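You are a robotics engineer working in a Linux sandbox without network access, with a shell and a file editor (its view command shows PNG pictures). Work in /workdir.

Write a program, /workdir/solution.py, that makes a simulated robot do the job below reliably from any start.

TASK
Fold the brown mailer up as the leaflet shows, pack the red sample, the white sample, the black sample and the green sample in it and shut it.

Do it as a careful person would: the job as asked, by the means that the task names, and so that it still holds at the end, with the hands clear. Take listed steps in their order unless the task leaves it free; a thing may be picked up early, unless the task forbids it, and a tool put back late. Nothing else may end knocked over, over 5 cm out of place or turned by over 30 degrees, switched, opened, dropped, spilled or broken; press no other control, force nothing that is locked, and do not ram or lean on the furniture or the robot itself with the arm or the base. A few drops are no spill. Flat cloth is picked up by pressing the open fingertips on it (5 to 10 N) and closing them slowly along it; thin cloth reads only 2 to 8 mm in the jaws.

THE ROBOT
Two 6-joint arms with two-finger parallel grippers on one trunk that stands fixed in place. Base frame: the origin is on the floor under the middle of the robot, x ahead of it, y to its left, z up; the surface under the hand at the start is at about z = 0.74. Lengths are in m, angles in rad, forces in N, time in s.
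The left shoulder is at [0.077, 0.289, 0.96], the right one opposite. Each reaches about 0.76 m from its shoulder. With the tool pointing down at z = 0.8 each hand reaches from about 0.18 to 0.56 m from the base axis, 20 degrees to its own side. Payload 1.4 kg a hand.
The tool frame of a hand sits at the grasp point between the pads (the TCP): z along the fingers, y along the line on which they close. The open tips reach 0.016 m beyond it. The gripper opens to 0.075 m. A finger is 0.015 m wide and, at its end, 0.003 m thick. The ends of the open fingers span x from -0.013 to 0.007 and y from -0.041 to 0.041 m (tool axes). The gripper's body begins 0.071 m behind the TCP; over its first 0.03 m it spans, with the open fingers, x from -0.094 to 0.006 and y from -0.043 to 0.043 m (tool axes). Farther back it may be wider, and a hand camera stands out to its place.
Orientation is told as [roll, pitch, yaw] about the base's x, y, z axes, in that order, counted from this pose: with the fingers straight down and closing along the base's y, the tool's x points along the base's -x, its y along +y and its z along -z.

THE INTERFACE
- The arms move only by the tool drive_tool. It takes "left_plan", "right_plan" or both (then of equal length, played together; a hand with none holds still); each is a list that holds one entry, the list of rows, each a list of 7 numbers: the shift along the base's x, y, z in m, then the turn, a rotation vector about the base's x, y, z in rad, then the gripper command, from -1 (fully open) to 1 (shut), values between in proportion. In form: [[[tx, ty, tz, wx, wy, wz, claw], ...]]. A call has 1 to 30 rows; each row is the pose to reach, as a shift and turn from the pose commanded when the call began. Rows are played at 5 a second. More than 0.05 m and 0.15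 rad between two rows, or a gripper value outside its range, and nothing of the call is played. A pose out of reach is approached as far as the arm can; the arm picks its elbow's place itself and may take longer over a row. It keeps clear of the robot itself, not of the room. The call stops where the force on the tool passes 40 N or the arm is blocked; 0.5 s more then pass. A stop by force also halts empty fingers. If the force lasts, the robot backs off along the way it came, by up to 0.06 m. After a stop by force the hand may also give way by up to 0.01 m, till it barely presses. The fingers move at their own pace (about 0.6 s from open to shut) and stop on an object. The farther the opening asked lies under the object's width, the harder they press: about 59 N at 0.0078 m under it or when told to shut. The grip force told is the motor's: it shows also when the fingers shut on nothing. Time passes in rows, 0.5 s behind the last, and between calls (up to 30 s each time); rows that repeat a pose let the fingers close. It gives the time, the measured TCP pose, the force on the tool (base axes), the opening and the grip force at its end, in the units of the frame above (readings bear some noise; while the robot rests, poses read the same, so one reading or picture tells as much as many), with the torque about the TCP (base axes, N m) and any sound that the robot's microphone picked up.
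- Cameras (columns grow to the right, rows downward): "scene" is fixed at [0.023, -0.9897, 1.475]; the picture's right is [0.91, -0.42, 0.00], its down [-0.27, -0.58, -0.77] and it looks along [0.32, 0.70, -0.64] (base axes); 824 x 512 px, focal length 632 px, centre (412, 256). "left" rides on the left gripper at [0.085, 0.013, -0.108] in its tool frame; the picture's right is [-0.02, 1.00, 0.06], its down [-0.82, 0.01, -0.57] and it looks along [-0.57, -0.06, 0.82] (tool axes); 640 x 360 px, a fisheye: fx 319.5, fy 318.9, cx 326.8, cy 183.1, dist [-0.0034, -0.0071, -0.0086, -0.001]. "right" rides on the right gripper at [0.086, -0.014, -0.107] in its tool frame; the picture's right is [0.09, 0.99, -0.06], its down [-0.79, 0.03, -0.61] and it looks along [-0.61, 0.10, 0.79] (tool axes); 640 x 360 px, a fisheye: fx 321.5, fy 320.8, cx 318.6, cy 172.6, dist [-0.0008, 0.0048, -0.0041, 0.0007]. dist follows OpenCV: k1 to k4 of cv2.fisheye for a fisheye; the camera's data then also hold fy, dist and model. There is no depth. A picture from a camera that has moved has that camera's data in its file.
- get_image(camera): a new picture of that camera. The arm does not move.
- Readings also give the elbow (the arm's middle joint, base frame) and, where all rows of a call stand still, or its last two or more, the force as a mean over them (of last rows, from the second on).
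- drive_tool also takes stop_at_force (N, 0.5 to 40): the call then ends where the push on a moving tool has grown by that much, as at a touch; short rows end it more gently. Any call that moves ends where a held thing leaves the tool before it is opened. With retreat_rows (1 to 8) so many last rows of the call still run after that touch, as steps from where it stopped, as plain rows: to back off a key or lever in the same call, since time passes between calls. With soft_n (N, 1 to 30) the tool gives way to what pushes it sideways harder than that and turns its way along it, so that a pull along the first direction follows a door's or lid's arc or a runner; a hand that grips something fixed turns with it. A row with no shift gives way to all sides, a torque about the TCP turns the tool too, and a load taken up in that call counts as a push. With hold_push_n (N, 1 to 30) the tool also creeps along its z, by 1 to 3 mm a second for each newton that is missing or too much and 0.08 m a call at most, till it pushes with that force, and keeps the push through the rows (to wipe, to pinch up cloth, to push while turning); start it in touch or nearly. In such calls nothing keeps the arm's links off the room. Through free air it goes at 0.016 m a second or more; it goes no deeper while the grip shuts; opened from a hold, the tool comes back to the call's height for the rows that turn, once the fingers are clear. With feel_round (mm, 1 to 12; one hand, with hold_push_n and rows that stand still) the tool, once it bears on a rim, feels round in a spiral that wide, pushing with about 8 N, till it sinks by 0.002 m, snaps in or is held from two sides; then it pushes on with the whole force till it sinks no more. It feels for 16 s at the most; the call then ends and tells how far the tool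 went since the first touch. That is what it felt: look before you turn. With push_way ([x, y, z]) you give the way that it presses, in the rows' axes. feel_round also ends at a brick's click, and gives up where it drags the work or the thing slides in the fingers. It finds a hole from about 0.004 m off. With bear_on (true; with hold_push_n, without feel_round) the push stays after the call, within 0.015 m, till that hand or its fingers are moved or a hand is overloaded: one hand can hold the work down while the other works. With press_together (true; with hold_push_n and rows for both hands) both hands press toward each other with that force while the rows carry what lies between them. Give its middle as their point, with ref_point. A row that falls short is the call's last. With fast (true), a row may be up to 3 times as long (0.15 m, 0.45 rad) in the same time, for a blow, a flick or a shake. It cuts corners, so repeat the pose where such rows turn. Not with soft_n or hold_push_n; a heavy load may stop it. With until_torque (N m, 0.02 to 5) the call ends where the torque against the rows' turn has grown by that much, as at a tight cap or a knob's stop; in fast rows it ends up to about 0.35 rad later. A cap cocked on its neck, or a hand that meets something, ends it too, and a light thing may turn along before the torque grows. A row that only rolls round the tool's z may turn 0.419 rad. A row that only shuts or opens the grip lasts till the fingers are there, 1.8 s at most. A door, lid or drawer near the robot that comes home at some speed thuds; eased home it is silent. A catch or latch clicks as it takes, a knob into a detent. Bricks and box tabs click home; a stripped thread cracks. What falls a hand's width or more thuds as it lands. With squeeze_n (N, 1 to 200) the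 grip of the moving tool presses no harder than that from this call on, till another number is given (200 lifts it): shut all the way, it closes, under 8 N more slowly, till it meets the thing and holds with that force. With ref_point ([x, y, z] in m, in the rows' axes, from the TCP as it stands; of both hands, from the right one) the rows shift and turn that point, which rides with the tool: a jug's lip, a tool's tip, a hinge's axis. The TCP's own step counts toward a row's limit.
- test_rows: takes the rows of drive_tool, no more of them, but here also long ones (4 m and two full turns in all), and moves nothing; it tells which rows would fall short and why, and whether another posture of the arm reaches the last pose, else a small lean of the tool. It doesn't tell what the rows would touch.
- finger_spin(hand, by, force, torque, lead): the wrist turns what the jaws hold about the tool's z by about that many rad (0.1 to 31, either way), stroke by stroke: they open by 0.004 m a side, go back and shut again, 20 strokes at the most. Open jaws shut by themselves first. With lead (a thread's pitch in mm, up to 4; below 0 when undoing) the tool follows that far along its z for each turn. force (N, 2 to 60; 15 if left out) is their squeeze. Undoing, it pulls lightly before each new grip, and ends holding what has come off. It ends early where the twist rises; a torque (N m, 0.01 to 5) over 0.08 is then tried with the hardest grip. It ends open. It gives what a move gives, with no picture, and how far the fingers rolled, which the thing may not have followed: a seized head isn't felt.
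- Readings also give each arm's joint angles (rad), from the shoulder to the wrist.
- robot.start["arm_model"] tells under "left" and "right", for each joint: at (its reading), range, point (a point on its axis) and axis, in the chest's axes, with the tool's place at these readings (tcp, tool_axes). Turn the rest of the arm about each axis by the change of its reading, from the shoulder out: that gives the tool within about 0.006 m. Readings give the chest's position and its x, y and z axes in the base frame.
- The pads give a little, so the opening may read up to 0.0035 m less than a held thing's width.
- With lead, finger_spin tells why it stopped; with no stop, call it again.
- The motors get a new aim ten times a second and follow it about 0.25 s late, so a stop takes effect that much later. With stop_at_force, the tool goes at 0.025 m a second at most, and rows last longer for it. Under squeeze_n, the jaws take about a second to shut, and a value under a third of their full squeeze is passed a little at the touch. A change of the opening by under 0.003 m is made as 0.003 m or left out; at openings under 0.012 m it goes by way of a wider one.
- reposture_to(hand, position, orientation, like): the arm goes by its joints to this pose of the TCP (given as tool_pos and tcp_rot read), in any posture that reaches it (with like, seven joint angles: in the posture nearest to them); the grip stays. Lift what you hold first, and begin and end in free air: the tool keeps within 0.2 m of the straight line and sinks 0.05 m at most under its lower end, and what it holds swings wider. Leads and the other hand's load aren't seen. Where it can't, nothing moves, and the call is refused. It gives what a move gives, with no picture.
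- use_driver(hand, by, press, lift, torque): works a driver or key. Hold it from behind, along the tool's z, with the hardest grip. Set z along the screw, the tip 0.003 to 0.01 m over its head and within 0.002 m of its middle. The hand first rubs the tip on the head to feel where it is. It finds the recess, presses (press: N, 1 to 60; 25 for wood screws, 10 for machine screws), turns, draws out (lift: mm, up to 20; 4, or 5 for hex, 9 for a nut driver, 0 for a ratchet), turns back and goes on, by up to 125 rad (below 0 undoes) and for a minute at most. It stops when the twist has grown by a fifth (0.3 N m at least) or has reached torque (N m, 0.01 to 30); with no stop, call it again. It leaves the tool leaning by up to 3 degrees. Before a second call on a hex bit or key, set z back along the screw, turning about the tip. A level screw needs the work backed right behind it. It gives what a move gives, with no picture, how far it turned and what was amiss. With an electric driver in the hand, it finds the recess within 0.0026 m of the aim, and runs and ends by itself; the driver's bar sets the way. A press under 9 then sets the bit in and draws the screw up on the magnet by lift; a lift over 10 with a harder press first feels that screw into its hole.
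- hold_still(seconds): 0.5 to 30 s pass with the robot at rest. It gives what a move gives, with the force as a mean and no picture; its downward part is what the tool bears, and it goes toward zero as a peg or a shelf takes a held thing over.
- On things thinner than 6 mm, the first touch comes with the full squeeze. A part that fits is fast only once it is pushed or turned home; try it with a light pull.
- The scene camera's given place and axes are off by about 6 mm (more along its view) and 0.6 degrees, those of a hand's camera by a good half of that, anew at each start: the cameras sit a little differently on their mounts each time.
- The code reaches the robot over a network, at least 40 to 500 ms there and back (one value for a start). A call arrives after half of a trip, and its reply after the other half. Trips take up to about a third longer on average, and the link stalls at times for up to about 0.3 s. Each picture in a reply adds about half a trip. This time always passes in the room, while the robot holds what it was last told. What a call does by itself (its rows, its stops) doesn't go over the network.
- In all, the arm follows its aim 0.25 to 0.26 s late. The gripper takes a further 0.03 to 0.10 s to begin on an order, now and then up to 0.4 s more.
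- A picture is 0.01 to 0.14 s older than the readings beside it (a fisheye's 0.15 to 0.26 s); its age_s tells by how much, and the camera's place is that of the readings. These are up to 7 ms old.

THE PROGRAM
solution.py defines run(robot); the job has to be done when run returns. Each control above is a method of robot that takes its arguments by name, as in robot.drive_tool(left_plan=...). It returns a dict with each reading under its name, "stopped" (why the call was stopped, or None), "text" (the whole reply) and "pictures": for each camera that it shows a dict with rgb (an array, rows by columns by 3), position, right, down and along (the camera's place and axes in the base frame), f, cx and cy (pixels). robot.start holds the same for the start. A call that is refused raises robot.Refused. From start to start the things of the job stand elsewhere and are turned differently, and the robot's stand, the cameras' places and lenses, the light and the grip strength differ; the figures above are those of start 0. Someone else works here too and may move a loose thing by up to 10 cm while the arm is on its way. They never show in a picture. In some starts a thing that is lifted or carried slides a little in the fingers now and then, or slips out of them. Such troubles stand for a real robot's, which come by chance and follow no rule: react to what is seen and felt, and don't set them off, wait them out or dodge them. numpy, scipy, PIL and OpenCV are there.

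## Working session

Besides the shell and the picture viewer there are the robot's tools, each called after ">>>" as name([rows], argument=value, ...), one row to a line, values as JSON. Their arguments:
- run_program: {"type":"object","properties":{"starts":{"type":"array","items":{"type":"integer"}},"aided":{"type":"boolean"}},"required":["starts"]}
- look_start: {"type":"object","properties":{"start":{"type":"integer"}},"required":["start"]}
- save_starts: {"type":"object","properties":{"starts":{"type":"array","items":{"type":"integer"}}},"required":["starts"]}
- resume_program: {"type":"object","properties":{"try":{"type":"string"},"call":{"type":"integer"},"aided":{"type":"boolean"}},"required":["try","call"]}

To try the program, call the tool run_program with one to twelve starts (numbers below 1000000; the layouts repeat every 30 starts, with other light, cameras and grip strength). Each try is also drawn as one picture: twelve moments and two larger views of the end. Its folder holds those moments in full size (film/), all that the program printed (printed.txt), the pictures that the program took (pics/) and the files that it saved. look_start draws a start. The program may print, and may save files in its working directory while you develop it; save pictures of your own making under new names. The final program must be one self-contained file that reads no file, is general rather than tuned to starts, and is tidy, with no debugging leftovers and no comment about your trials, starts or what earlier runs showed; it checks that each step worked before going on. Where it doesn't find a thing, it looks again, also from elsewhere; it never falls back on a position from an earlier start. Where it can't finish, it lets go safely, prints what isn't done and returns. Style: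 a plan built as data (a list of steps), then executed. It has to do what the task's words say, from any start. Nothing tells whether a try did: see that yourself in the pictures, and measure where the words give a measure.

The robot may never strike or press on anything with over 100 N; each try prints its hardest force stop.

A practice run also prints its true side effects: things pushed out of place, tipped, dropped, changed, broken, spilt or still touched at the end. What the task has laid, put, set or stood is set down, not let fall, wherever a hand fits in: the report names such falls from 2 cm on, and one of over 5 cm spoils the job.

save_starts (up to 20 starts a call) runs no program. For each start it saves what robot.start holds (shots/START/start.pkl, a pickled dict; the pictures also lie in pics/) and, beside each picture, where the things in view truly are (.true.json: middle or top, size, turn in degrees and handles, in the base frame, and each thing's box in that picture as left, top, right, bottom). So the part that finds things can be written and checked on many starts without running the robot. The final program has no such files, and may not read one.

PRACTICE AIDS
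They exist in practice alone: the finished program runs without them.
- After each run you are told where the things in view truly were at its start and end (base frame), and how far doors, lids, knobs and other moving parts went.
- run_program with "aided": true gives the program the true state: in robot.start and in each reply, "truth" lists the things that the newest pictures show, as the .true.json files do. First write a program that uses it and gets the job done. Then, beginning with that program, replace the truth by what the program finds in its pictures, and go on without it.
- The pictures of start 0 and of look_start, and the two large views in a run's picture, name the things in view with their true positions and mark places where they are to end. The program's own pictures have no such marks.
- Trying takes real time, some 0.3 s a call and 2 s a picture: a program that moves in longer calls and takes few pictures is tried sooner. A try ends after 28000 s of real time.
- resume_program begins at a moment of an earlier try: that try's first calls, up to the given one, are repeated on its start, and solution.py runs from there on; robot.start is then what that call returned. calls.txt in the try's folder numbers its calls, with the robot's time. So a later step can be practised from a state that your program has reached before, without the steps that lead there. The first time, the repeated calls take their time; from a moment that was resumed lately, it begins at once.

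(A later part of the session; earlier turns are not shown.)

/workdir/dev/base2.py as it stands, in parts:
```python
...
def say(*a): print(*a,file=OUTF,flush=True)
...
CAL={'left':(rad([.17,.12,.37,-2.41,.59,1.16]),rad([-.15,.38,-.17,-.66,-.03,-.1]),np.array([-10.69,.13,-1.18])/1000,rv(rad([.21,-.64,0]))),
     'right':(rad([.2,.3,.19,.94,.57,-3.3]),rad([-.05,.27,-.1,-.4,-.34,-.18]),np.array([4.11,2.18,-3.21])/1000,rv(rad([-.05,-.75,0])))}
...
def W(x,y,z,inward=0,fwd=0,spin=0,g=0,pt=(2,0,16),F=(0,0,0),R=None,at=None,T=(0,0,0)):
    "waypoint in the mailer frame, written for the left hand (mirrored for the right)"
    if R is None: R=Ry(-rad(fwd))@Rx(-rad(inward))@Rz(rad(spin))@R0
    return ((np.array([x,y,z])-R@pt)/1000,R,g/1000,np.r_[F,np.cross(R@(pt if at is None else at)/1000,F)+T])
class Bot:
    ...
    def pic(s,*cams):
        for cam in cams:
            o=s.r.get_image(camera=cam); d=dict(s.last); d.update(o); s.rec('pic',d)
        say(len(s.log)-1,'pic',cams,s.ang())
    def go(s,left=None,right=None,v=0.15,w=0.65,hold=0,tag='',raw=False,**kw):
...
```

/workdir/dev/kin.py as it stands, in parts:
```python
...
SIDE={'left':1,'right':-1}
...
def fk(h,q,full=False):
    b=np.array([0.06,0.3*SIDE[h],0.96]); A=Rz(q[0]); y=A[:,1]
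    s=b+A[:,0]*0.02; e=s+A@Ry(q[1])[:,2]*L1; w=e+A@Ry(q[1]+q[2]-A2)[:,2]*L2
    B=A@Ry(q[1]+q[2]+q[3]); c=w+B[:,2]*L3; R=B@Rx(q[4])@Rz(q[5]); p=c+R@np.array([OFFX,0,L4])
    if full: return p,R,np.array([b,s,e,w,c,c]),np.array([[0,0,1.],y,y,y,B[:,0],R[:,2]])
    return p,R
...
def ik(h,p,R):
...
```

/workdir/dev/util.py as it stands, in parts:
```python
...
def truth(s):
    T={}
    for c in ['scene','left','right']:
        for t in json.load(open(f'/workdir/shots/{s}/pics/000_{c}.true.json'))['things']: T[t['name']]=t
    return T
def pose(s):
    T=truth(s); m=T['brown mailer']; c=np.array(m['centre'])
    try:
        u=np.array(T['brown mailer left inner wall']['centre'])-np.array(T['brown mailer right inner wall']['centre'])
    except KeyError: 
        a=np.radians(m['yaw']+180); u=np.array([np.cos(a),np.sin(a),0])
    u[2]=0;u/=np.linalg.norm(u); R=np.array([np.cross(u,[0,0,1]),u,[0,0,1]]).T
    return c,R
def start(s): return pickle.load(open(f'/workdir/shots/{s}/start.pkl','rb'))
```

```bash
cd /workdir && cat dev/flat.py dev/util.py tmp/tips3.py tmp/cal4.py dev/mk dev/o dev/e4.py
```

```text
import numpy as np,cv2
from scipy.ndimage import map_coordinates
from scipy.spatial.transform import Rotation as Rot
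from scipy.optimize import least_squares
from util import proj
HALF=[(-126.4,10),(-126.4,100),(-124.5,100),(-121.5,133),(-110,160),(-68,160),(-64.5,160),(-64.5,166),(-60.5,166),(-58.5,233),(-45,233),(-45,236),(-22,236),(-22,233),(22,233),(22,236),(45,236),(45,233),(58.5,233),(60.5,166),(64.5,166),(64.5,160),(68,160),(110,160),(121.5,133),(124.5,100),(127,100),(129,92),(131,103),(138.5,114),(148,124),(163,135),(182,145.7),(226.5,145.7),(244,92),(251.5,92),(251.5,88),(293,87),(303,83),(308,72)]
OUT=np.array(HALF+[(x,-y) for x,y in HALF[::-1]])/1000
def samples(step=0.005):
    P=[];N=[];I=[]
    for i in range(len(OUT)-1):
        a,b=OUT[i],OUT[i+1]; L=np.linalg.norm(b-a)
        if L<0.012: continue
        n=max(1,int((L-0.006)/step)); t=(b-a)/L
        for u in np.linspace(0.004,L-0.004,n): P.append(a+t*u); N.append([-t[1],t[0]]); I.append(i)
    return np.c_[np.array(P),np.zeros(len(P))],np.c_[np.array(N),np.zeros(len(P))],np.array(I)
P0,N0,I0=samples()
def camR(cam): return np.array([cam['right'],cam['down'],cam['along']]).T
def moved(cam,x):
    c=dict(cam); R=Rot.from_rotvec(x[3:]).as_matrix()@camR(cam); c['position']=cam['position']+x[:3]; c['right'],c['down'],c['along']=R.T; return c
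def feat(rgb):
    f=cv2.GaussianBlur(rgb.astype(np.float32),(0,0),0.8)+4
    return np.log(f[...,0]/f[...,2]),f
def fit(cam,c,R,prior=(0.02,0.1)):
    br,f=feat(cam['rgb']); x=np.zeros(6); lum=f.mean(2)
    P=c+P0@R.T; N=N0@R.T
    for rng in (40,30,20,10,5,3,3):
        cm=moved(cam,x); facing=((cm['position']-P)*N).sum(1)>0
        Q=P+np.where(facing,-.0015,.0015)[:,None]*R[:,2]
        u=proj(cm,Q); t=proj(cm,Q+np.cross(N,R[:,2])*1e-3)-u; n=np.c_[-t[:,1],t[:,0]]; n/=np.linalg.norm(n,axis=1)[:,None]
        n*=np.sign(((proj(cm,Q+N*1e-3)-u)*n).sum(1))[:,None]
        s=np.arange(-rng-5,rng+5.01,.5); U=u[:,None]+n[:,None]*s[None,:,None]
        g=lambda im: map_coordinates(im,[U[...,1],U[...,0]],order=1,cval=np.nan)
        B=g(f[...,2]); C=g(br)
        dB=(B[:,11:-9]-B[:,9:-11]); dC=C[:,2:-18]-C[:,18:-2]
        sc=np.nan_to_num(dB*(dC>0.25)*(B[:,18:-2]>B[:,2:-18]*1.3)); k=sc.argmax(1); ar=np.arange(len(k)); ok=(sc[ar,k]>4)&(k>0)&(k<sc.shape[1]-1)
        k=np.clip(k,1,sc.shape[1]-2); a,b_,c_=dB[ar,k-1],dB[ar,k],dB[ar,k+1]
        d=s[10:-10][k]+np.nan_to_num(np.clip(.25*(a-c_)/(a-2*b_+c_-1e-6),-.5,.5)); tg=u+n*d[:,None]
        if ok.sum()<15: return None
        res=lambda x: np.r_[((proj(moved(cam,x),Q[ok])-tg[ok])*n[ok]).sum(1),x[:3]/prior[0]*rng/3,x[3:]/prior[1]]
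        sol=least_squares(res,x,loss='cauchy',f_scale=rng/6,x_scale=[.001]*3+[.003]*3); x=sol.x
    r=((proj(moved(cam,x),Q)-tg)*n).sum(1); scale=((proj(cm,Q+N*1e-3)-u)*n).sum(1)
    return dict(x=x,ok=ok,r=r,mm=-r/scale,scale=scale,cam=moved(cam,x),sd=np.sqrt(np.diag(np.linalg.inv(sol.jac.T@sol.jac)))*0.5)
import json,numpy as np,pickle,cv2
def proj(cam,P):
    P=np.asarray(P,float); d=P-np.asarray(cam['position'])
    x=d@np.asarray(cam['right']); y=d@np.asarray(cam['down']); z=d@np.asarray(cam['along'])
    if cam.get('model')=='fisheye':
        r=np.hypot(x,y)+1e-12; th=np.arctan2(r,z); k=cam['dist']
        td=th*(1+k[0]*th**2+k[1]*th**4+k[2]*th**6+k[3]*th**8)
        return np.stack([cam['cx']+cam['f']*td*x/r,cam['cy']+cam['fy']*td*y/r],-1)
    return np.stack([cam['cx']+cam['f']*x/z,cam['cy']+cam['f']*y/z],-1)
def truth(s):
    T={}
    for c in ['scene','left','right']:
        for t in json.load(open(f'/workdir/shots/{s}/pics/000_{c}.true.json'))['things']: T[t['name']]=t
    return T
def pose(s):
    T=truth(s); m=T['brown mailer']; c=np.array(m['centre'])
    try:
        u=np.array(T['brown mailer left inner wall']['centre'])-np.array(T['brown mailer right inner wall']['centre'])
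    except KeyError: 
        a=np.radians(m['yaw']+180); u=np.array([np.cos(a),np.sin(a),0])
    u[2]=0;u/=np.linalg.norm(u); R=np.array([np.cross(u,[0,0,1]),u,[0,0,1]]).T
    return c,R
def start(s): return pickle.load(open(f'/workdir/shots/{s}/start.pkl','rb'))
import sys; sys.path.insert(0,'dev')
from util import *; from flat import *; from kin import *
from scipy import ndimage as ndi
np.set_printoptions(precision=2,suppress=True,linewidth=200)
R0=np.diag([-1.,1,-1])
def apex(rgb,u):
    u=np.round(u).astype(int)-[25,22]; w=cv2.resize(rgb[u[1]:u[1]+50,u[0]:u[0]+50].max(2).astype(np.float32),None,fx=4,fy=4,interpolation=cv2.INTER_CUBIC)
    lo=np.percentile(w[-30:],15); thr=(lo+np.percentile(w[:40],30))/2
    for it in range(2):
        lab,n=ndi.label(w<thr); k=np.bincount(lab[-1][lab[-1]>0]).argmax(); r,c=np.nonzero(lab==k); top=r<r.min()+12
        a=np.array([c[top].mean(),r[top].mean()-6.5]); i,j=int(a[1]),int(a[0]); thr=(np.median(w[max(0,i-20):max(1,i-10),j-8:j+8])+np.median(w[i+16:i+30,j-4:j+4]))/2
    return u+(a+.5)/4-.5
if __name__=='__main__':
  D=[]
  for s in range(30):
    d=start(s)
    for h in ('left','right'):
        cam=d['pictures'][h]; p=np.array(d[h+'_tool_pos']); Rt=Rot.from_euler('xyz',d[h+'_tcp_rot']).as_matrix()@R0; o=d[h+'_opening']/2+.0015
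        P=lambda x: np.array([p+Rt@[x[0]+sg*x[3],x[1]+sg*o,x[2]] for sg in (-1,1)])
        try:
            U=np.array([apex(cam['rgb'],u) for u in proj(cam,P([.008,0,.017,0]))])
            x=least_squares(lambda x:(proj(cam,P(x))-U).ravel(),[.008,0,.017,0]).x; D.append(np.r_[x,camR(cam).T@Rt@(x[:3]-[.008,0,.017])]*1000)
        except Exception as e: print(s,h,e)
  D=np.array(D); print(np.percentile(D,[2,16,50,84,98],axis=0)); ok=abs(D[:,3])<1; print(ok.sum(),D[ok].mean(0),D[ok].std(0))
import sys,os; sys.path[:0]=['dev','tmp']
exec(open('tmp/cal3.py').read().split('for s in (8')[0])
QM=np.array([0,.7,1.5,.7,0,0])
for h in ('left','right'):
  DD=[pickle.load(open('tmp/cal%d.pkl'%s,'rb')) for s in (8,38,68)]
  D=[(i,)+d for i,(o,t) in enumerate(DD) for d in o[h]]; U=[np.median(t[h],0) for o,t in DD]
  Q=np.array([d[1] for d in D]); G=np.array([grav(h,q) for q in Q]); Qc=Q-QM; LG=np.array([d[5] for d in D])
  FE={'g':(G-G.mean(0),.01),'sg':(np.tanh(G/.05),.01),'lag':(np.tanh(LG/.002),.01),'lin':(Qc,.03),'sq':(Qc**2,.03),'cu':(Qc**3,.03)}
  for use in (['lin','base'],):
    base='base' in use; use=[u for u in use if u!='base']
    def res(x,show=False):
        o=[];t={};J=[]; X=x[30:].reshape(-1,6)
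        for n,(i,q,cp,cR,cm,lag,P) in enumerate(D):
            qq=q+x[:6]+sum(X[k]*FE[u][0][n] for k,u in enumerate(use)); p2,R2=fk(h,qq); m=x[6+6*i:12+6*i]
            B=rv(x[27:30]); b0=np.array([.06,.3*SIDE[h],.96]); p2=b0+B@(p2-b0)+x[24:27]; R2=B@R2
            cp2=cp+m[:3]; cR2=rv(m[3:])@cR; Rm=camR(cm)@cR2.T; pm=cm['position']-Rm@cp2
            o.append(np.r_[(p2-pm)*1000,np.degrees(Rot.from_matrix(R2@Rm.T).as_rotvec())*4]); t[i]=(cm,pm+P@Rm.T)
        if show: print(h,use,base,'rms',np.sqrt(np.mean(np.array(o)**2,0)),'max',np.abs(o).max(0)[:3])
        return np.r_[np.ravel(o),np.ravel([proj(*t[i])-U[i] for i in t])*3,x[:6]/.04,x[6:24]/np.tile([.004]*3+[.006]*3,3),x[24:30]/(.005 if base else 1e-6),np.ravel([X[k]/FE[u][1] for k,u in enumerate(use)])]
    x=least_squares(res,np.zeros(30+6*len(use)),max_nfev=6).x; res(x,True)
  print(np.degrees(x[:6]),x[24:27]*1000,np.degrees(x[27:30]));print(np.degrees(x[30:]).reshape(-1,6))
#!/bin/bash
cd /workdir; (cat dev/kin.py; python dev/res.py; cat dev/base2.py "$@") > solution.py && python dev/dry.py
#!/bin/bash
cd /workdir; d=$(ls -dt runs/*/ | head -1); echo $d $(date +%H:%M); cat ${d}out.txt; tail -1 ${d}calls.txt | cut -c1-60; python dev/mont.py $(basename $d) ${1:-3} ${@:2}
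def main(b):
    rng=np.random.default_rng(2); T={t['name']:t for t in b.log[0]['truth']}; c=np.array(T['brown mailer']['centre']); b.c=np.array([.37,0,c[2]]); b.M=np.eye(3)
    for h in DQ: DQ[h]=DQ[h]*0; b.sync(h)
    for h,o in (('left','right'),('right','left')):
        b.go(**{o:W(-40,300,200,g=75),h:W(-40,200,200,g=75)},v=.24,w=.7)
        for i in range(18):
            while 1:
                sp=rng.choice([0,0,90,-60]); w=W(rng.uniform(-100,110),rng.uniform(-30,200),rng.uniform(70,150),rng.uniform(-10,45),rng.uniform(-5,35),sp,g=75)
                p,R=b.world(h,w)[:2]
                if all(ik(h,b.want[h][0]*(1-t)+p*t,rv(logR(R@b.want[h][1].T)*t)@b.want[h][1])[1]>.04 for t in np.linspace(.1,1,10)): break
            b.go(**{h:w},v=.24,w=.72,hold=1); b.pic(h)
```

```bash
cd /workdir && cat dev/shape.py dev/model.py dev/dry.py; ls runs/013_start8 runs/013_start8/pics | head -70; cat shots/0/pics/*scene.true.json | head -c 2500
```

```text
import numpy as np
from scipy.spatial import ConvexHull
from kin import *
def box(lo,hi): return np.array([[x,y,z] for x in (lo[0],hi[0]) for y in (lo[1],hi[1]) for z in (lo[2],hi[2])],float)
def cyl(a,b,r,n=10):
    a,b=np.array(a,float),np.array(b,float); d=(b-a)/np.linalg.norm(b-a); u=np.cross(d,[.3,.5,.81]); u/=np.linalg.norm(u); v=np.cross(d,u)
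    ring=np.array([r*(np.cos(t)*u+np.sin(t)*v) for t in np.arange(n)*2*np.pi/n]); return np.r_[a+ring,b+ring]
PROF=[(7,16),(-2,16),(-13,0),(-33,-22),(-55,-39),(-75,-47),(-93,-50),(-94,-72)]
def hand(g):
    parts={}
    for s in (1,-1):
        for i in range(len(PROF)-2):
            V=[]
            for x,z in PROF[i+1:i+3]:
                t=3+(16-z)*0.2
                V+=[[xx,s*(g/2+tt),z] for xx in (x,7) for tt in (0,t)]
            parts['f%d%+d'%(i,s)]=np.array(V,float)
    parts['rail']=box((-94,-48,-85),(6,48,-71)); parts['cyl']=cyl((-44,0,-85),(-44,0,-196),29)
    parts['stalk']=box((-20,-10,-130),(80,10,-116)); parts['cam']=box((73,-26,-135),(100,26,-100))
    return parts
def arm(h,p,R,g):
    q,m=ik(h,p,R); _,_,P,Ax=fk(h,q,True); parts={k:p+V/1000@R.T for k,V in hand(g*1000).items()}
    parts['j5']=cyl(P[4]-Ax[4]*.03,P[4]-Ax[4]*.092,.031)
    parts['j4']=cyl(P[3]-Ax[3]*.035,P[3]+Ax[3]*.035,.031)
    parts['fore']=cyl(P[2],P[3],.035); parts['upper']=cyl(P[1],P[2],.035)
    return parts
def cloud(V,step=.006):
    H=ConvexHull(V); out=[]
    for s in H.simplices:
        a,b,c=V[s]; n=int(max(np.linalg.norm(b-a),np.linalg.norm(c-a),np.linalg.norm(c-b))/step)+1
        i,j=np.meshgrid(np.arange(n+1),np.arange(n+1)); k=i+j<=n
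        out.append(a+np.outer(i[k]/n,b-a)+np.outer(j[k]/n,c-a))
    X=np.vstack(out); _,k=np.unique(np.round(X/step*1.5).astype(int),axis=0,return_index=True); return X[k]
import numpy as np
from scipy.spatial.transform import Rotation as Rot
def both(h): return h+[(x,-y) for x,y in h[::-1]]
PANELS={'base':(None,None,None,both([(-64,103.2),(64,103.2)])),
 'F':('base',(-64,0),(-1,0),both([(-126.4,100),(-64,100)])),
 'B':('base',(64,0),(1,0),both([(64,100),(127.2,100)])),
 'LID':('B',(127.2,0),(1,0),both([(127.2,92),(251.5,92)])),
 'TK':('LID',(251.5,0),(1,0),both([(251.5,87.5),(293,87.5),(303,83),(308,72)]))}
for s,n in ((1,'L'),(-1,'R')):
    for k,par,y,o in (('FE','F',100,[(-124.5,100),(-122,133),(-109,159.5),(-68,159.5),(-66,100)]),('BE','B',100,[(66,100),(68,159.5),(109,159.5),(122,133),(124.5,100)]),
        ('O','base',103.2,[(-64.5,103.2),(-64.5,166.2),(64.5,166.2),(64.5,103.2)]),('T',n+'O',166.2,[(-60.5,166.2),(-60.5,173.1),(60.5,173.1),(60.5,166.2)]),
        ('I',n+'T',173.1,[(-60.5,173.1),(-58,233.3),(58,233.3),(60.5,173.1)]),('W','LID',92,[(129,92),(131,103),(138.5,114),(148,124),(163,135),(182,145.7),(226.5,145.7),(244,92)])):
        PANELS[n+k]=(par,(0,s*y),(0,s),[(a,s*b) for a,b in o][::s])
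def frames(A):
    T={'base':(np.eye(3),np.zeros(3))}
    for k,(par,p,n,o) in PANELS.items():
        if par:
            R=Rot.from_rotvec(np.array([n[1],-n[0],0])*np.radians(A.get(k,0))).as_matrix(); p=np.array([*p,0.])/1000; Rp,tp=T[par]; T[k]=(Rp@R,tp+Rp@(p-R@p))
    return T
def solids(A,c,M):
    return {k:(np.array([[x,y,z] for x,y in PANELS[k][3] for z in (-1.5,1.5)])/1000@R.T+t)@M.T+c for k,(R,t) in frames(A).items()}
"dry run of solution.py on an ideal robot: reach and clearance; b.snap(**angles) draws the state"
import sys,os,numpy as np,cv2,pickle
sys.path.insert(0,'/workdir/dev'); sys.path.insert(0,'/workdir'); os.chdir('/workdir/tmp')
import solution as S, shape, model, draw
from scipy.spatial import cKDTree,ConvexHull
from functools import lru_cache
@lru_cache(None)
def hc(g):
    A=shape.hand(g); X=[shape.cloud(V/1000,.006) for V in A.values()]; return np.vstack(X),sum([[k]*len(x) for k,x in zip(A,X)],[])
def pts(h,p,R,g):
    X,n=hc(round(float(g)*200)*5); X=[p+X@R.T]; n=list(n); q=S.ik(h,p,R)[0]; _,_,P,Ax=shape.fk(h,q,True)
    for k,a,b,r in (('j5',P[4]-Ax[4]*.03,P[4]-Ax[4]*.092,.031),('j4',P[3]-Ax[3]*.035,P[3]+Ax[3]*.035,.031),('fore',P[2],P[3],.035)):
        Y=np.vstack([shape.cyl(a,a+(b-a)*t,r,14) for t in np.linspace(.1,1,8)]); X.append(Y); n+=[k]*len(Y)
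    return np.vstack(X),n
class Fake:
    def __init__(s):
        s.s={'left':[np.array([.32,.2,.95]),S.R0,.075],'right':[np.array([.32,-.2,.95]),S.R0,.075]}; s.t=0; s.start=s.out(); s.ims=[]; s.A={}
    def out(s):
        o=dict(text='',stopped=None,time_s=s.t,pictures={})
        for h,(p,R,g) in s.s.items(): o.update({h+'_tool_pos':p,h+'_tcp_rot':S.Rot.from_matrix(R@S.R0).as_euler('xyz'),h+'_opening':g,h+'_grip_force':0})
        return o
    def get_image(s,**k): return {}
    def hold_still(s,seconds): s.t+=seconds; return s.out()
    def snap(s,b,A,show):
        s.A.update(A); M=model.solids(s.A,b.c,b.M); parts=[(V,(90,150,200)) for V in M.values()]; hits={}
        for h,col in (('left',(200,130,110)),('right',(120,170,120))):
            w=b.want[h]; parts+=[(V,col) for V in shape.arm(h,*w[:3]).values()]; X,n=pts(h,*w[:3]); n=np.array([x[:2] if x[1].isdigit() else x for x in n])
            for k,V in M.items():
                E=ConvexHull(V).equations; d=(X@E[:,:3].T+E[:,3]).max(1)
                for nn in set(n[d<.008])-{'f0','f1'}: hits[h[0]+'.'+nn+'-'+k]=round(d[n==nn].min()*1000)
        if hits: S.say('   NEAR',len(b.log)-1,*['%s %d'%kv for kv in sorted(hits.items())])
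        if show: s.ims.append(np.hstack([draw.render(parts,az,el,b.c) for az,el in ((180,10),(-90,10),(150,50))]))
    def drive_tool(s,**k):
        s0=dict(s.s); P={h:k[h+'_plan'][0] for h in s.s if h+'_plan' in k}; worst=(9,); low=(9,); near=(9,)
        for i in range(len(list(P.values())[0])):
            for h in P: r=P[h][i]; s.s[h]=[s0[h][0]+r[:3],S.rv(r[3:6])@s0[h][1],(1-r[6])*.0375]
            s.t+=.2; C={h:pts(h,*S.tfk(h,S.ik(h,p,R)[0]),g) for h,(p,R,g) in s.s.items()}
            (A,na),(B,nb)=C.values(); d,j=cKDTree(B).query(A,distance_upper_bound=.03); a=d.argmin()
            if d[a]<worst[0]: worst=(round(d[a],3),i,na[a],nb[j[a]])
            for h,(X,n) in C.items():
                z=np.where([x[:2] in('f0','f1','f2') for x in n],9,X[:,2]); a=z.argmin(); low=min(low,(round(z[a]-min(.7465,X[:,2].min()),3),i,h,n[a]))
                x=np.where(X[:,2]<.852,X[:,0],9); a=x.argmin(); near=min(near,(round(x[a],3),i,h,n[a]))
        s.t+=.7
        if worst[0]<.025: S.say('   ARMS',*worst)
        if low[0]<.012: S.say('   TABLE',*low)
        if near[0]<.178: S.say('   BODY',*near)
        return s.out()
S.KP=S.KP*1e4; f=Fake(); S.run(f); L=open('out.txt').read().split('\n'); last=''
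for i,l in enumerate(L):
    bad=lambda l:l.startswith(('   ','LIMIT'))
    if (bad(l) and not (l[:7]==last[:7]==L[i+1][:7]=='LIMIT '+l[6:7])) or (bad(last) and not bad(l) and 'NEAR' not in last) or i==len(L)-2: print(l)
    last=l
if f.ims: cv2.imwrite('a.png',np.vstack(f.ims))
runs/013_start8:
calls.txt
film
film.png
log.pkl
out.txt
pics
printed.txt
solution.py

runs/013_start8/pics:
000_left.json
000_left.png
000_right.json
000_right.png
000_scene.json
000_scene.png
003_left.json
003_left.png
006_left.json
006_left.png
008_left.json
008_left.png
010_left.json
010_left.png
013_left.json
013_left.png
015_left.json
015_left.png
018_left.json
018_left.png
021_left.json
021_left.png
023_left.json
023_left.png
026_left.json
026_left.png
028_left.json
028_left.png
031_left.json
031_left.png
033_left.json
033_left.png
035_left.json
035_left.png
038_left.json
038_left.png
040_left.json
040_left.png
043_left.json
043_left.png
045_left.json
045_left.png
049_right.json
049_right.png
052_right.json
052_right.png
054_right.json
054_right.png
057_right.json
057_right.png
059_right.json
059_right.png
061_right.json
061_right.png
063_right.json
063_right.png
066_right.json
066_right.png
068_right.json
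{"time_s": 0.0, "things": [{"name": "brown mailer", "centre": [0.319, -0.069, 0.741], "size": [0.206, 0.128, 0.003], "yaw": -80.0, "tilt": 0, "foot_top_z": [0.739, 0.742], "box": [299, 192, 412, 269]}, {"name": "red sample", "centre": [0.303, 0.297, 0.748], "size": [0.062, 0.042, 0.018], "yaw": 163.0, "tilt": 0, "foot_top_z": [0.739, 0.757], "box": [277, 130, 306, 148]}, {"name": "brown mailer inside", "top": [0.323, -0.068, 0.742], "size": [0.162, 0.101], "yaw": -80.0}, {"name": "white sample", "centre": [0.22, -0.31, 0.748], "size": [0.062, 0.042, 0.018], "yaw": 16.0, "tilt": 0, "foot_top_z": [0.739, 0.757], "box": [324, 304, 371, 345]}, {"name": "black sample", "centre": [0.499, 0.313, 0.748], "size": [0.062, 0.042, 0.018], "yaw": -75.0, "tilt": 0, "foot_top_z": [0.739, 0.757], "box": [354, 109, 376, 128]}, {"name": "green sample", "centre": [0.36, -0.48, 0.748], "size": [0.062, 0.042, 0.018], "yaw": -32.0, "tilt": 0, "foot_top_z": [0.739, 0.757], "box": [455, 355, 500, 389]}, {"name": "brown mailer right outer wall", "centre": [0.341, -0.202, 0.741], "moves": "turns", "axis": [-0.99, -0.17, 0.0], "pivot": [0.336, -0.171, 0.741], "now": 0.0, "shut_open": [90.0, 0.0], "box": [351, 244, 433, 291]}, {"name": "brown mailer right wall top", "centre": [0.347, -0.237, 0.741], "moves": "turns", "axis": [-0.99, -0.17, 0.0], "pivot": [0.347, -0.233, 0.741], "now": 0.0, "shut_open": [90.0, 0.0], "box": [372, 263, 433, 292]}, {"name": "brown mailer left wall top", "centre": [0.29, 0.098, 0.741], "moves": "turns", "axis": [0.99, 0.17, 0.0], "pivot": [0.291, 0.095, 0.741], "now": 0.0, "shut_open": [90.0, 0.0], "box": [286, 177, 339, 196]}, {"name": "brown mailer left inner wall", "centre": [0.285, 0.132, 0.741], "handles": [[0.281, 0.155, 0.741]], "moves": "turns", "axis": [0.99, 0.17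, 0.0], "pivot": [0.29, 0.102, 0.741], "now": 0.0, "shut_open": [90.0, 0.0], "box": [274, 164, 338, 196]}, {"name": "brown mailer left outer wall", "centre": [0.296, 0.064, 0.741], "moves": "turns", "axis": [0.99, 0.17, 0.0], "pivot": [0.301, 0.033, 0.741], "now": 0.0, "shut_open": [90.0, 0.0], "box": [284, 177, 356, 213]}, {"name": "brown mailer right inner wall", "centre": [0.353, -0.27, 0.741], "handles": [[0.357, -0.293, 0.741]], "moves": "turns", "axis": [-0.99, -0.17, 0.0], "pivot": [0.348, -0.24, 0.741], "now": 0.0, "shut_open": [90.0, 0.0], "box": [374, 265, 452, 312]}, {"name": "brown mailer right front ear", "centre": [0.247, -0.212, 0.741], "handles": [[0.255, -0.234, 0.741]],
```

```bash
cd /workdir && cat tmp/top.py; python - <<'E'
import cv2,numpy as np,glob
f=sorted(glob.glob('runs/013_start8/pics/0*_left.png'))[:9]
ims=[cv2.resize(cv2.imread(x),(533,300)) for x in f]
cv2.imwrite('tmp/a.png',np.vstack([np.hstack(ims[i:i+3]) for i in (0,3,6)]))
import sys; sys.path.insert(0,'dev')
from util import *
for s in range(30):
    c,R=pose(s); T=truth(s); d=start(s)
    o='%2d c %4d %4d yaw %4d |'%(s,c[0]*1000,c[1]*1000,np.degrees(np.arctan2(R[1,0],R[0,0])))
    for n in ('red','white','black','green'):
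        t=T.get(n+' sample')
        o+=' %s(%d,%d,%d)'%(n[0],t['centre'][0]*1000,t['centre'][1]*1000,t['yaw']%180) if t else ' %s?'%n[0]
        if t and (t['tilt'] or abs(t['size'][2]-.018)>.002): o+='!'
    print(o,'cam',np.round(d['pictures']['scene']['position'],1))
E
```

```text
import sys; sys.path.insert(0,'dev')
from util import *; from flat import OUT
out=[]; k=250
for s in range(30):
    c,R=pose(s); cam=start(s)['pictures']['scene']
    X,Y=np.meshgrid(np.arange(1.0,0,-1/k),np.arange(.72,-.72,-1/k),indexing='ij')
    uv=proj(cam,np.stack([X,Y,0*X+c[2]],-1)).astype(np.float32); im=cv2.remap(cam['rgb'],uv[...,0],uv[...,1],cv2.INTER_AREA)
    px=lambda P:np.c_[(.72-P[:,1])*k,(1-P[:,0])*k].astype(np.int32)
    cv2.polylines(im,[px(OUT+[.39,0])],True,(0,255,255),1); cv2.putText(im,str(s),(5,20),0,.6,(255,255,0),2)
    for n,t in truth(s).items():
        if 'sample' in n: cv2.circle(im,tuple(px(np.array([t['centre']]))[0]),13,(255,0,255),1)
    out.append(im)
cv2.imwrite('tmp/a.png',np.vstack([np.hstack(out[i:i+5]) for i in range(0,30,5)])[...,::-1])
 0 c  319  -69 yaw    9 | r(303,297,163) w(220,-310,16) b(499,313,105) g(360,-480,148) cam [ 0.  -1.   1.5]
 1 c  304   44 yaw    6 | r(472,-157,152) w(412,-257,75) b(478,320,55) g(326,365,35) cam [ 0.1 -0.8  1.4]
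 2 c  415  101 yaw    4 | r(375,-302,140) w(490,-236,179) b(283,386,81) g(414,385,59) cam [ 0.1 -1.3  1.9]
 3 c  397   -2 yaw  -12 | r(539,-301,141) w(499,277,141) b(399,390,55) g(450,-414,31) cam [-0.2  1.   2.2]
 4 c  285   37 yaw    3 | r(247,-270,169) w(402,-172,164) b(559,238,19) g(372,416,134) cam [ 0.1 -0.8  1.4]
 5 c  434    6 yaw    0 | r(486,-273,6) w(350,-249,127) b(426,309,117) g(547,349,161) cam [0.1 0.5 1.7]
 6 c  343  -75 yaw   -9 | r(365,-450,74) w(547,80,138) b(444,-386,100) g(435,243,5) cam [ 0.  -0.8  1.5]
 7 c  419  -27 yaw  120 | r(522,307,15) w(377,-329,57) b(479,-343,32) g(321,362,27) cam [-0.2  0.5  1.5]
 8 c  391   -7 yaw   -1 | r(280,346,0) w(410,-377,32) b(283,-264,177) g(507,285,113) cam [ 0.1 -0.8  1.5]
 9 c  505  100 yaw -149 | r(451,-322,121) w(582,322,9) b(428,502,165) g(423,-209,39) cam [ 0.3 -1.1  1.7]
10 c  379  -68 yaw    7 | r(585,-349,135) w(614,158,21) b(425,-436,169) g(484,313,55) cam [ 0.1 -1.   2. ]
11 c  458  -49 yaw  -25 | r(533,304,97) w(358,-312,16) b(662,163,163) g(546,-299,141) cam [-0.2  0.8  2.2]
12 c  407  196 yaw  -87 | r(487,-194,51) w(370,424,96) b(296,-168,29) g(489,443,62) cam [-0.3 -1.3  1.9]
13 c  447   -5 yaw   24 | r(551,313,10) w(372,326,93) b(528,-313,147) g(433,-364,55) cam [ 0.2 -1.   1.4]
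14 c  290   71 yaw   -5 | r(384,421,126) w(257,-210,84) b(365,-186,164) g(433,299,113) cam [ 0.1 -0.8  1.5]
15 c  282   -6 yaw   -7 | r(395,-234,172) w(403,-384,35) b(498,257,31) g(252,331,80) cam [ 0.1 -0.9  1.4]
16 c  371  135 yaw    6 | r(418,430,26) w(504,-138,114) b(584,415,80) g(380,-239,178) cam [ 0.1 -1.   1.7]
17 c  441  -12 yaw   27 | r(422,407,148) w(416,-380,41) b(603,-262,141) g(517,302,6) cam [-0.1 -1.   1.7]
18 c  390  -97 yaw   -2 | r(475,283,169) w(335,281,132) b(475,-360,141) g(384,-380,22) cam [ 0.2 -0.9  1.5]
19 c  429   -1 yaw -157 | r(403,-381,12) w(630,140,139) b(370,282,146) g(347,-462,26) cam [ 0.2 -1.   1.4]
20 c  360  -91 yaw   -3 | r(654,41,7) w(482,-351,106) b(443,-503,165) g(549,252,37) cam [-0.3 -1.   2.3]
21 c  388   18 yaw  -17 | r(430,331,18) w(278,-354,136) b(310,-260,48) g(304,377,18) cam [ 0.2 -0.8  1.6]
22 c  438  112 yaw    0 | r(373,-223,83) w(584,371,128) b(458,-318,105) g(392,497,27) cam [ 0.1 -0.7  1.5]
23 c  413 -149 yaw   -4 | r(235,-424,119) w(422,150,54) b(365,-461,137) g(397,320,9) cam [ 0.1 -1.   1.4]
24 c  372  151 yaw   -2 | r(580,446,89) w(516,-102,59) b(414,-187,12) g(313,452,160) cam [-0.  -1.1  1.5]
25 c  404   26 yaw   31 | r(368,-313,140) w(414,471,33) b(499,374,91) g(516,-257,64) cam [ 0.2 -0.9  1.1]
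26 c  410   69 yaw   -2 | r(392,388,0) w(592,298,137) b(585,-261,11) g(493,-345,89) cam [ 0.1 -0.9  1.9]
27 c  318   76 yaw   -5 | r(450,-268,125) w(537,-250,138) b(246,377,110) g(590,256,81) cam [ 0.1 -1.1  1.7]
28 c  426  133 yaw   27 | r(328,-205,43) w(324,448,8) b(508,382,5) g(461,-163,118) cam [ 0.1 -0.8  1.5]
29 c  364  -54 yaw  -18 | r(360,290,140) w(448,-325,101) b(307,-392,29) g(460,297,59) cam [-0.  -0.9  1.4]
```

View /workdir/tmp/a.png

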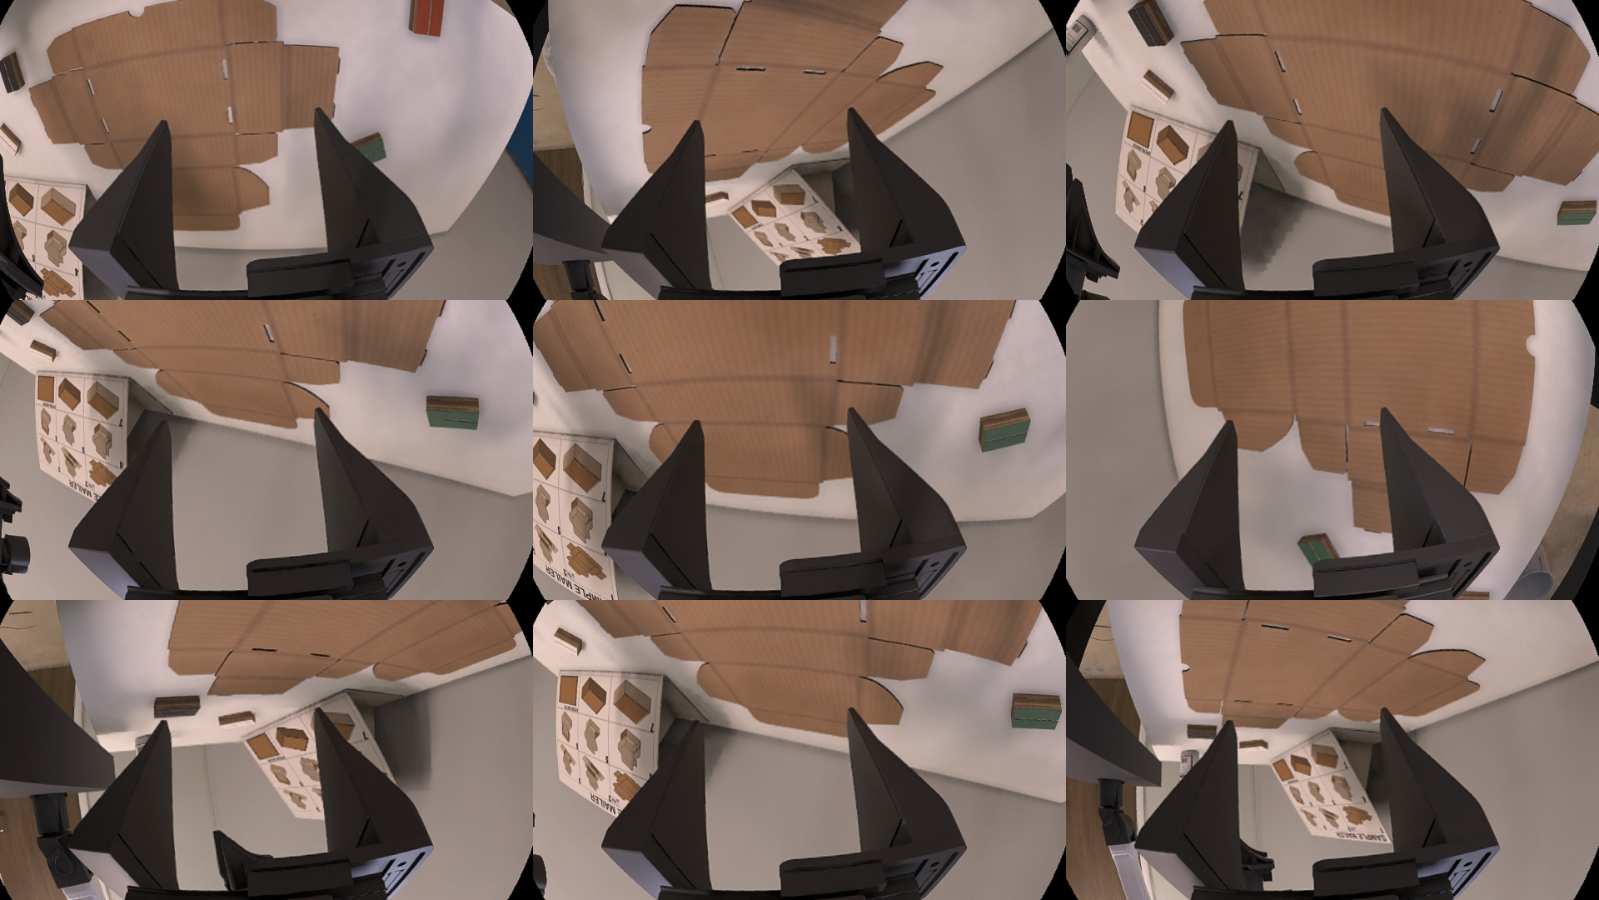

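```bash
cd /workdir && cat > dev/e11.py <<'E'
for h in CAL: CAL[h]=(np.zeros(6),np.zeros(6),np.zeros(3),np.eye(3))
def main(b):
    b.c=np.array([0,0,.74]); b.M=np.eye(3)
    for i,p in enumerate([(250,300,230,0,0,0),(260,100,230,0,0,0),(400,170,210,0,0,60),(350,150,140,40,0,85),(330,100,120,25,0,0),(380,200,200,0,0,-80)]):
        w=W(*p,g=75); b.go(left=w,right=w,v=.24,w=.72,hold=1); b.pic('left','right',*['scene']*(i==0))
        if type(b.r).__name__=='Fake': say('   q',np.degrees(ik('left',*b.cmd['left'][:2])[0]))
E
dev/mk dev/e11.py; python - <<'E'
import sys; sys.path.insert(0,'dev')
from util import *; from kin import *
S=set()
for s in range(30):
    d=start(s); e=[np.abs(fk(h,d[h+'_joint angles'])[0]-d[h+'_tool_pos']).max() for h in SIDE]
    if s<8 or max(e)>.002: print(s,np.round(e,4),d['left_tool_pos'],d['right_tool_pos'],d['pictures']['scene']['f'])
    S|={tuple(t['size']) for n,t in truth(s).items() if 'sample' in n}
    for n,t in truth(s).items():
        if 'sample' not in n and 'mailer' not in n: print(s,n,t.get('centre'),t.get('size'))
print(S)
E
```

```text
   q [  0.3  -8.1 110.7  77.7   0.    0.3]
7 pic ('left', 'right') 
   q [-39.4  10.1  92.2  78.    0.  -39.4]
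10 pic ('left', 'right') 
   q [-13.7  23.   80.1  76.9  -0.  -74.2]
13 pic ('left', 'right') 
   q [  0.8  15.7 124.7  40.   40.2 -84.7]
16 pic ('left', 'right') 
   q [-21.5  17.6 112.1  39.8  22.9 -22.9]
19 pic ('left', 'right') 
   q [-24.2  18.9  87.4  73.7  -0.2  56.4]

0 [0.4589 0.4602] [0.3173, 0.109, 0.9516] [0.3297, -0.2177, 0.952] 632.3
1 [0.4523 0.4443] [0.2959, 0.1568, 0.9897] [0.2696, -0.047, 1.0003] 703.4
2 [0.4596 0.4539] [0.3373, 0.2031, 0.952] [0.3238, -0.0803, 0.9521] 703.4
3 [0.4571 0.4405] [0.3615, 0.1636, 0.9444] [0.2908, -0.165, 1.0208] 703.4
4 [0.4548 0.4535] [0.3405, 0.1988, 0.9743] [0.262, -0.0734, 0.9816] 690.8
5 [0.4443 0.4586] [0.2556, 0.4741, 1.0101] [0.2687, -0.4552, 0.9571] 438.8
5 white spirit bottle [0.42, 0.53, 0.87] [0.076, 0.076, 0.247]
5 leaflet [0.7, -0.399, 0.88] [0.42, 0.193, 0.265]
6 [0.4563 0.4576] [0.2705, 0.0366, 0.9507] [0.3004, -0.2554, 0.9498] 703.4
7 [0.457  0.4582] [0.3201, 0.1017, 0.9571] [0.2595, -0.4714, 0.9564] 640.0
8 [0.4586 0.4583] [0.3083, 0.1264, 0.9582] [0.3088, -0.1272, 0.9587] 703.4
9 [0.4528 0.4568] [0.3291, 0.2205, 0.9872] [0.3195, -0.1028, 0.9532] 703.4
10 [0.4664 0.4608] [0.3579, 0.4808, 0.9494] [0.3206, -0.224, 0.95] 703.4
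11 [0.4556 0.4592] [0.3144, 0.0989, 0.9563] [0.3399, -0.2024, 0.9557] 703.4
12 [0.4402 0.4481] [0.2588, 0.2997, 0.9821] [0.2735, 0.002, 0.9512] 703.4
13 [0.4419 0.4556] [0.2547, 0.097, 1.018] [0.2965, -0.1573, 0.9722] 703.4
14 [0.4383 0.4455] [0.2744, 0.1899, 1.0194] [0.2648, -0.0652, 1.0047] 689.6
15 [0.4572 0.4592] [0.3164, 0.1102, 0.9599] [0.3072, -0.1291, 0.9556] 651.4
16 [0.4326 0.4482] [0.2807, 0.2791, 1.0276] [0.2724, -0.0052, 0.9564] 703.4
17 [0.457  0.4588] [0.3012, 0.1435, 0.9685] [0.3163, -0.105, 0.9447] 703.4
18 [0.4587 0.4439] [0.2702, 0.0422, 0.9426] [0.2808, -0.1808, 1.0077] 685.3
19 [0.4504 0.4506] [0.2813, 0.4338, 0.9928] [0.2887, -0.1692, 0.9899] 586.9
20 [0.4542 0.4485] [0.3747, 0.451, 0.941] [0.2159, -0.5133, 0.9942] 703.4
20 white spirit bottle [0.37, -0.67, 0.853] [0.076, 0.076, 0.247]
21 [0.4596 0.4554] [0.3044, 0.1272, 0.9556] [0.3603, -0.1622, 0.9529] 499.5
22 [0.4495 0.4539] [0.3319, 0.2165, 0.9985] [0.3245, -0.0796, 0.9509] 703.4
23 [0.4549 0.4593] [0.2739, 0.0178, 0.944] [0.3742, -0.3153, 0.9435] 642.0
24 [0.4596 0.4569] [0.3222, 0.3364, 0.9486] [0.2695, -0.035, 0.9478] 703.4
25 [0.4538 0.4548] [0.3082, 0.1381, 0.9836] [0.3255, -0.0799, 0.9492] 703.4
26 [0.4602 0.4433] [0.3403, 0.2, 0.9488] [0.2744, -0.4437, 1.0125] 703.4
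27 [0.4581 0.4516] [0.356, 0.1745, 0.951] [0.3245, -0.0723, 0.9506] 703.4
28 [0.4384 0.4517] [0.2864, 0.2708, 1.015] [0.2739, -0.0149, 0.9553] 703.4
29 [0.459  0.4579] [0.3129, 0.1148, 0.9514] [0.3523, -0.1779, 0.9508] 703.4
{(0.062, 0.042, 0.018)}
```

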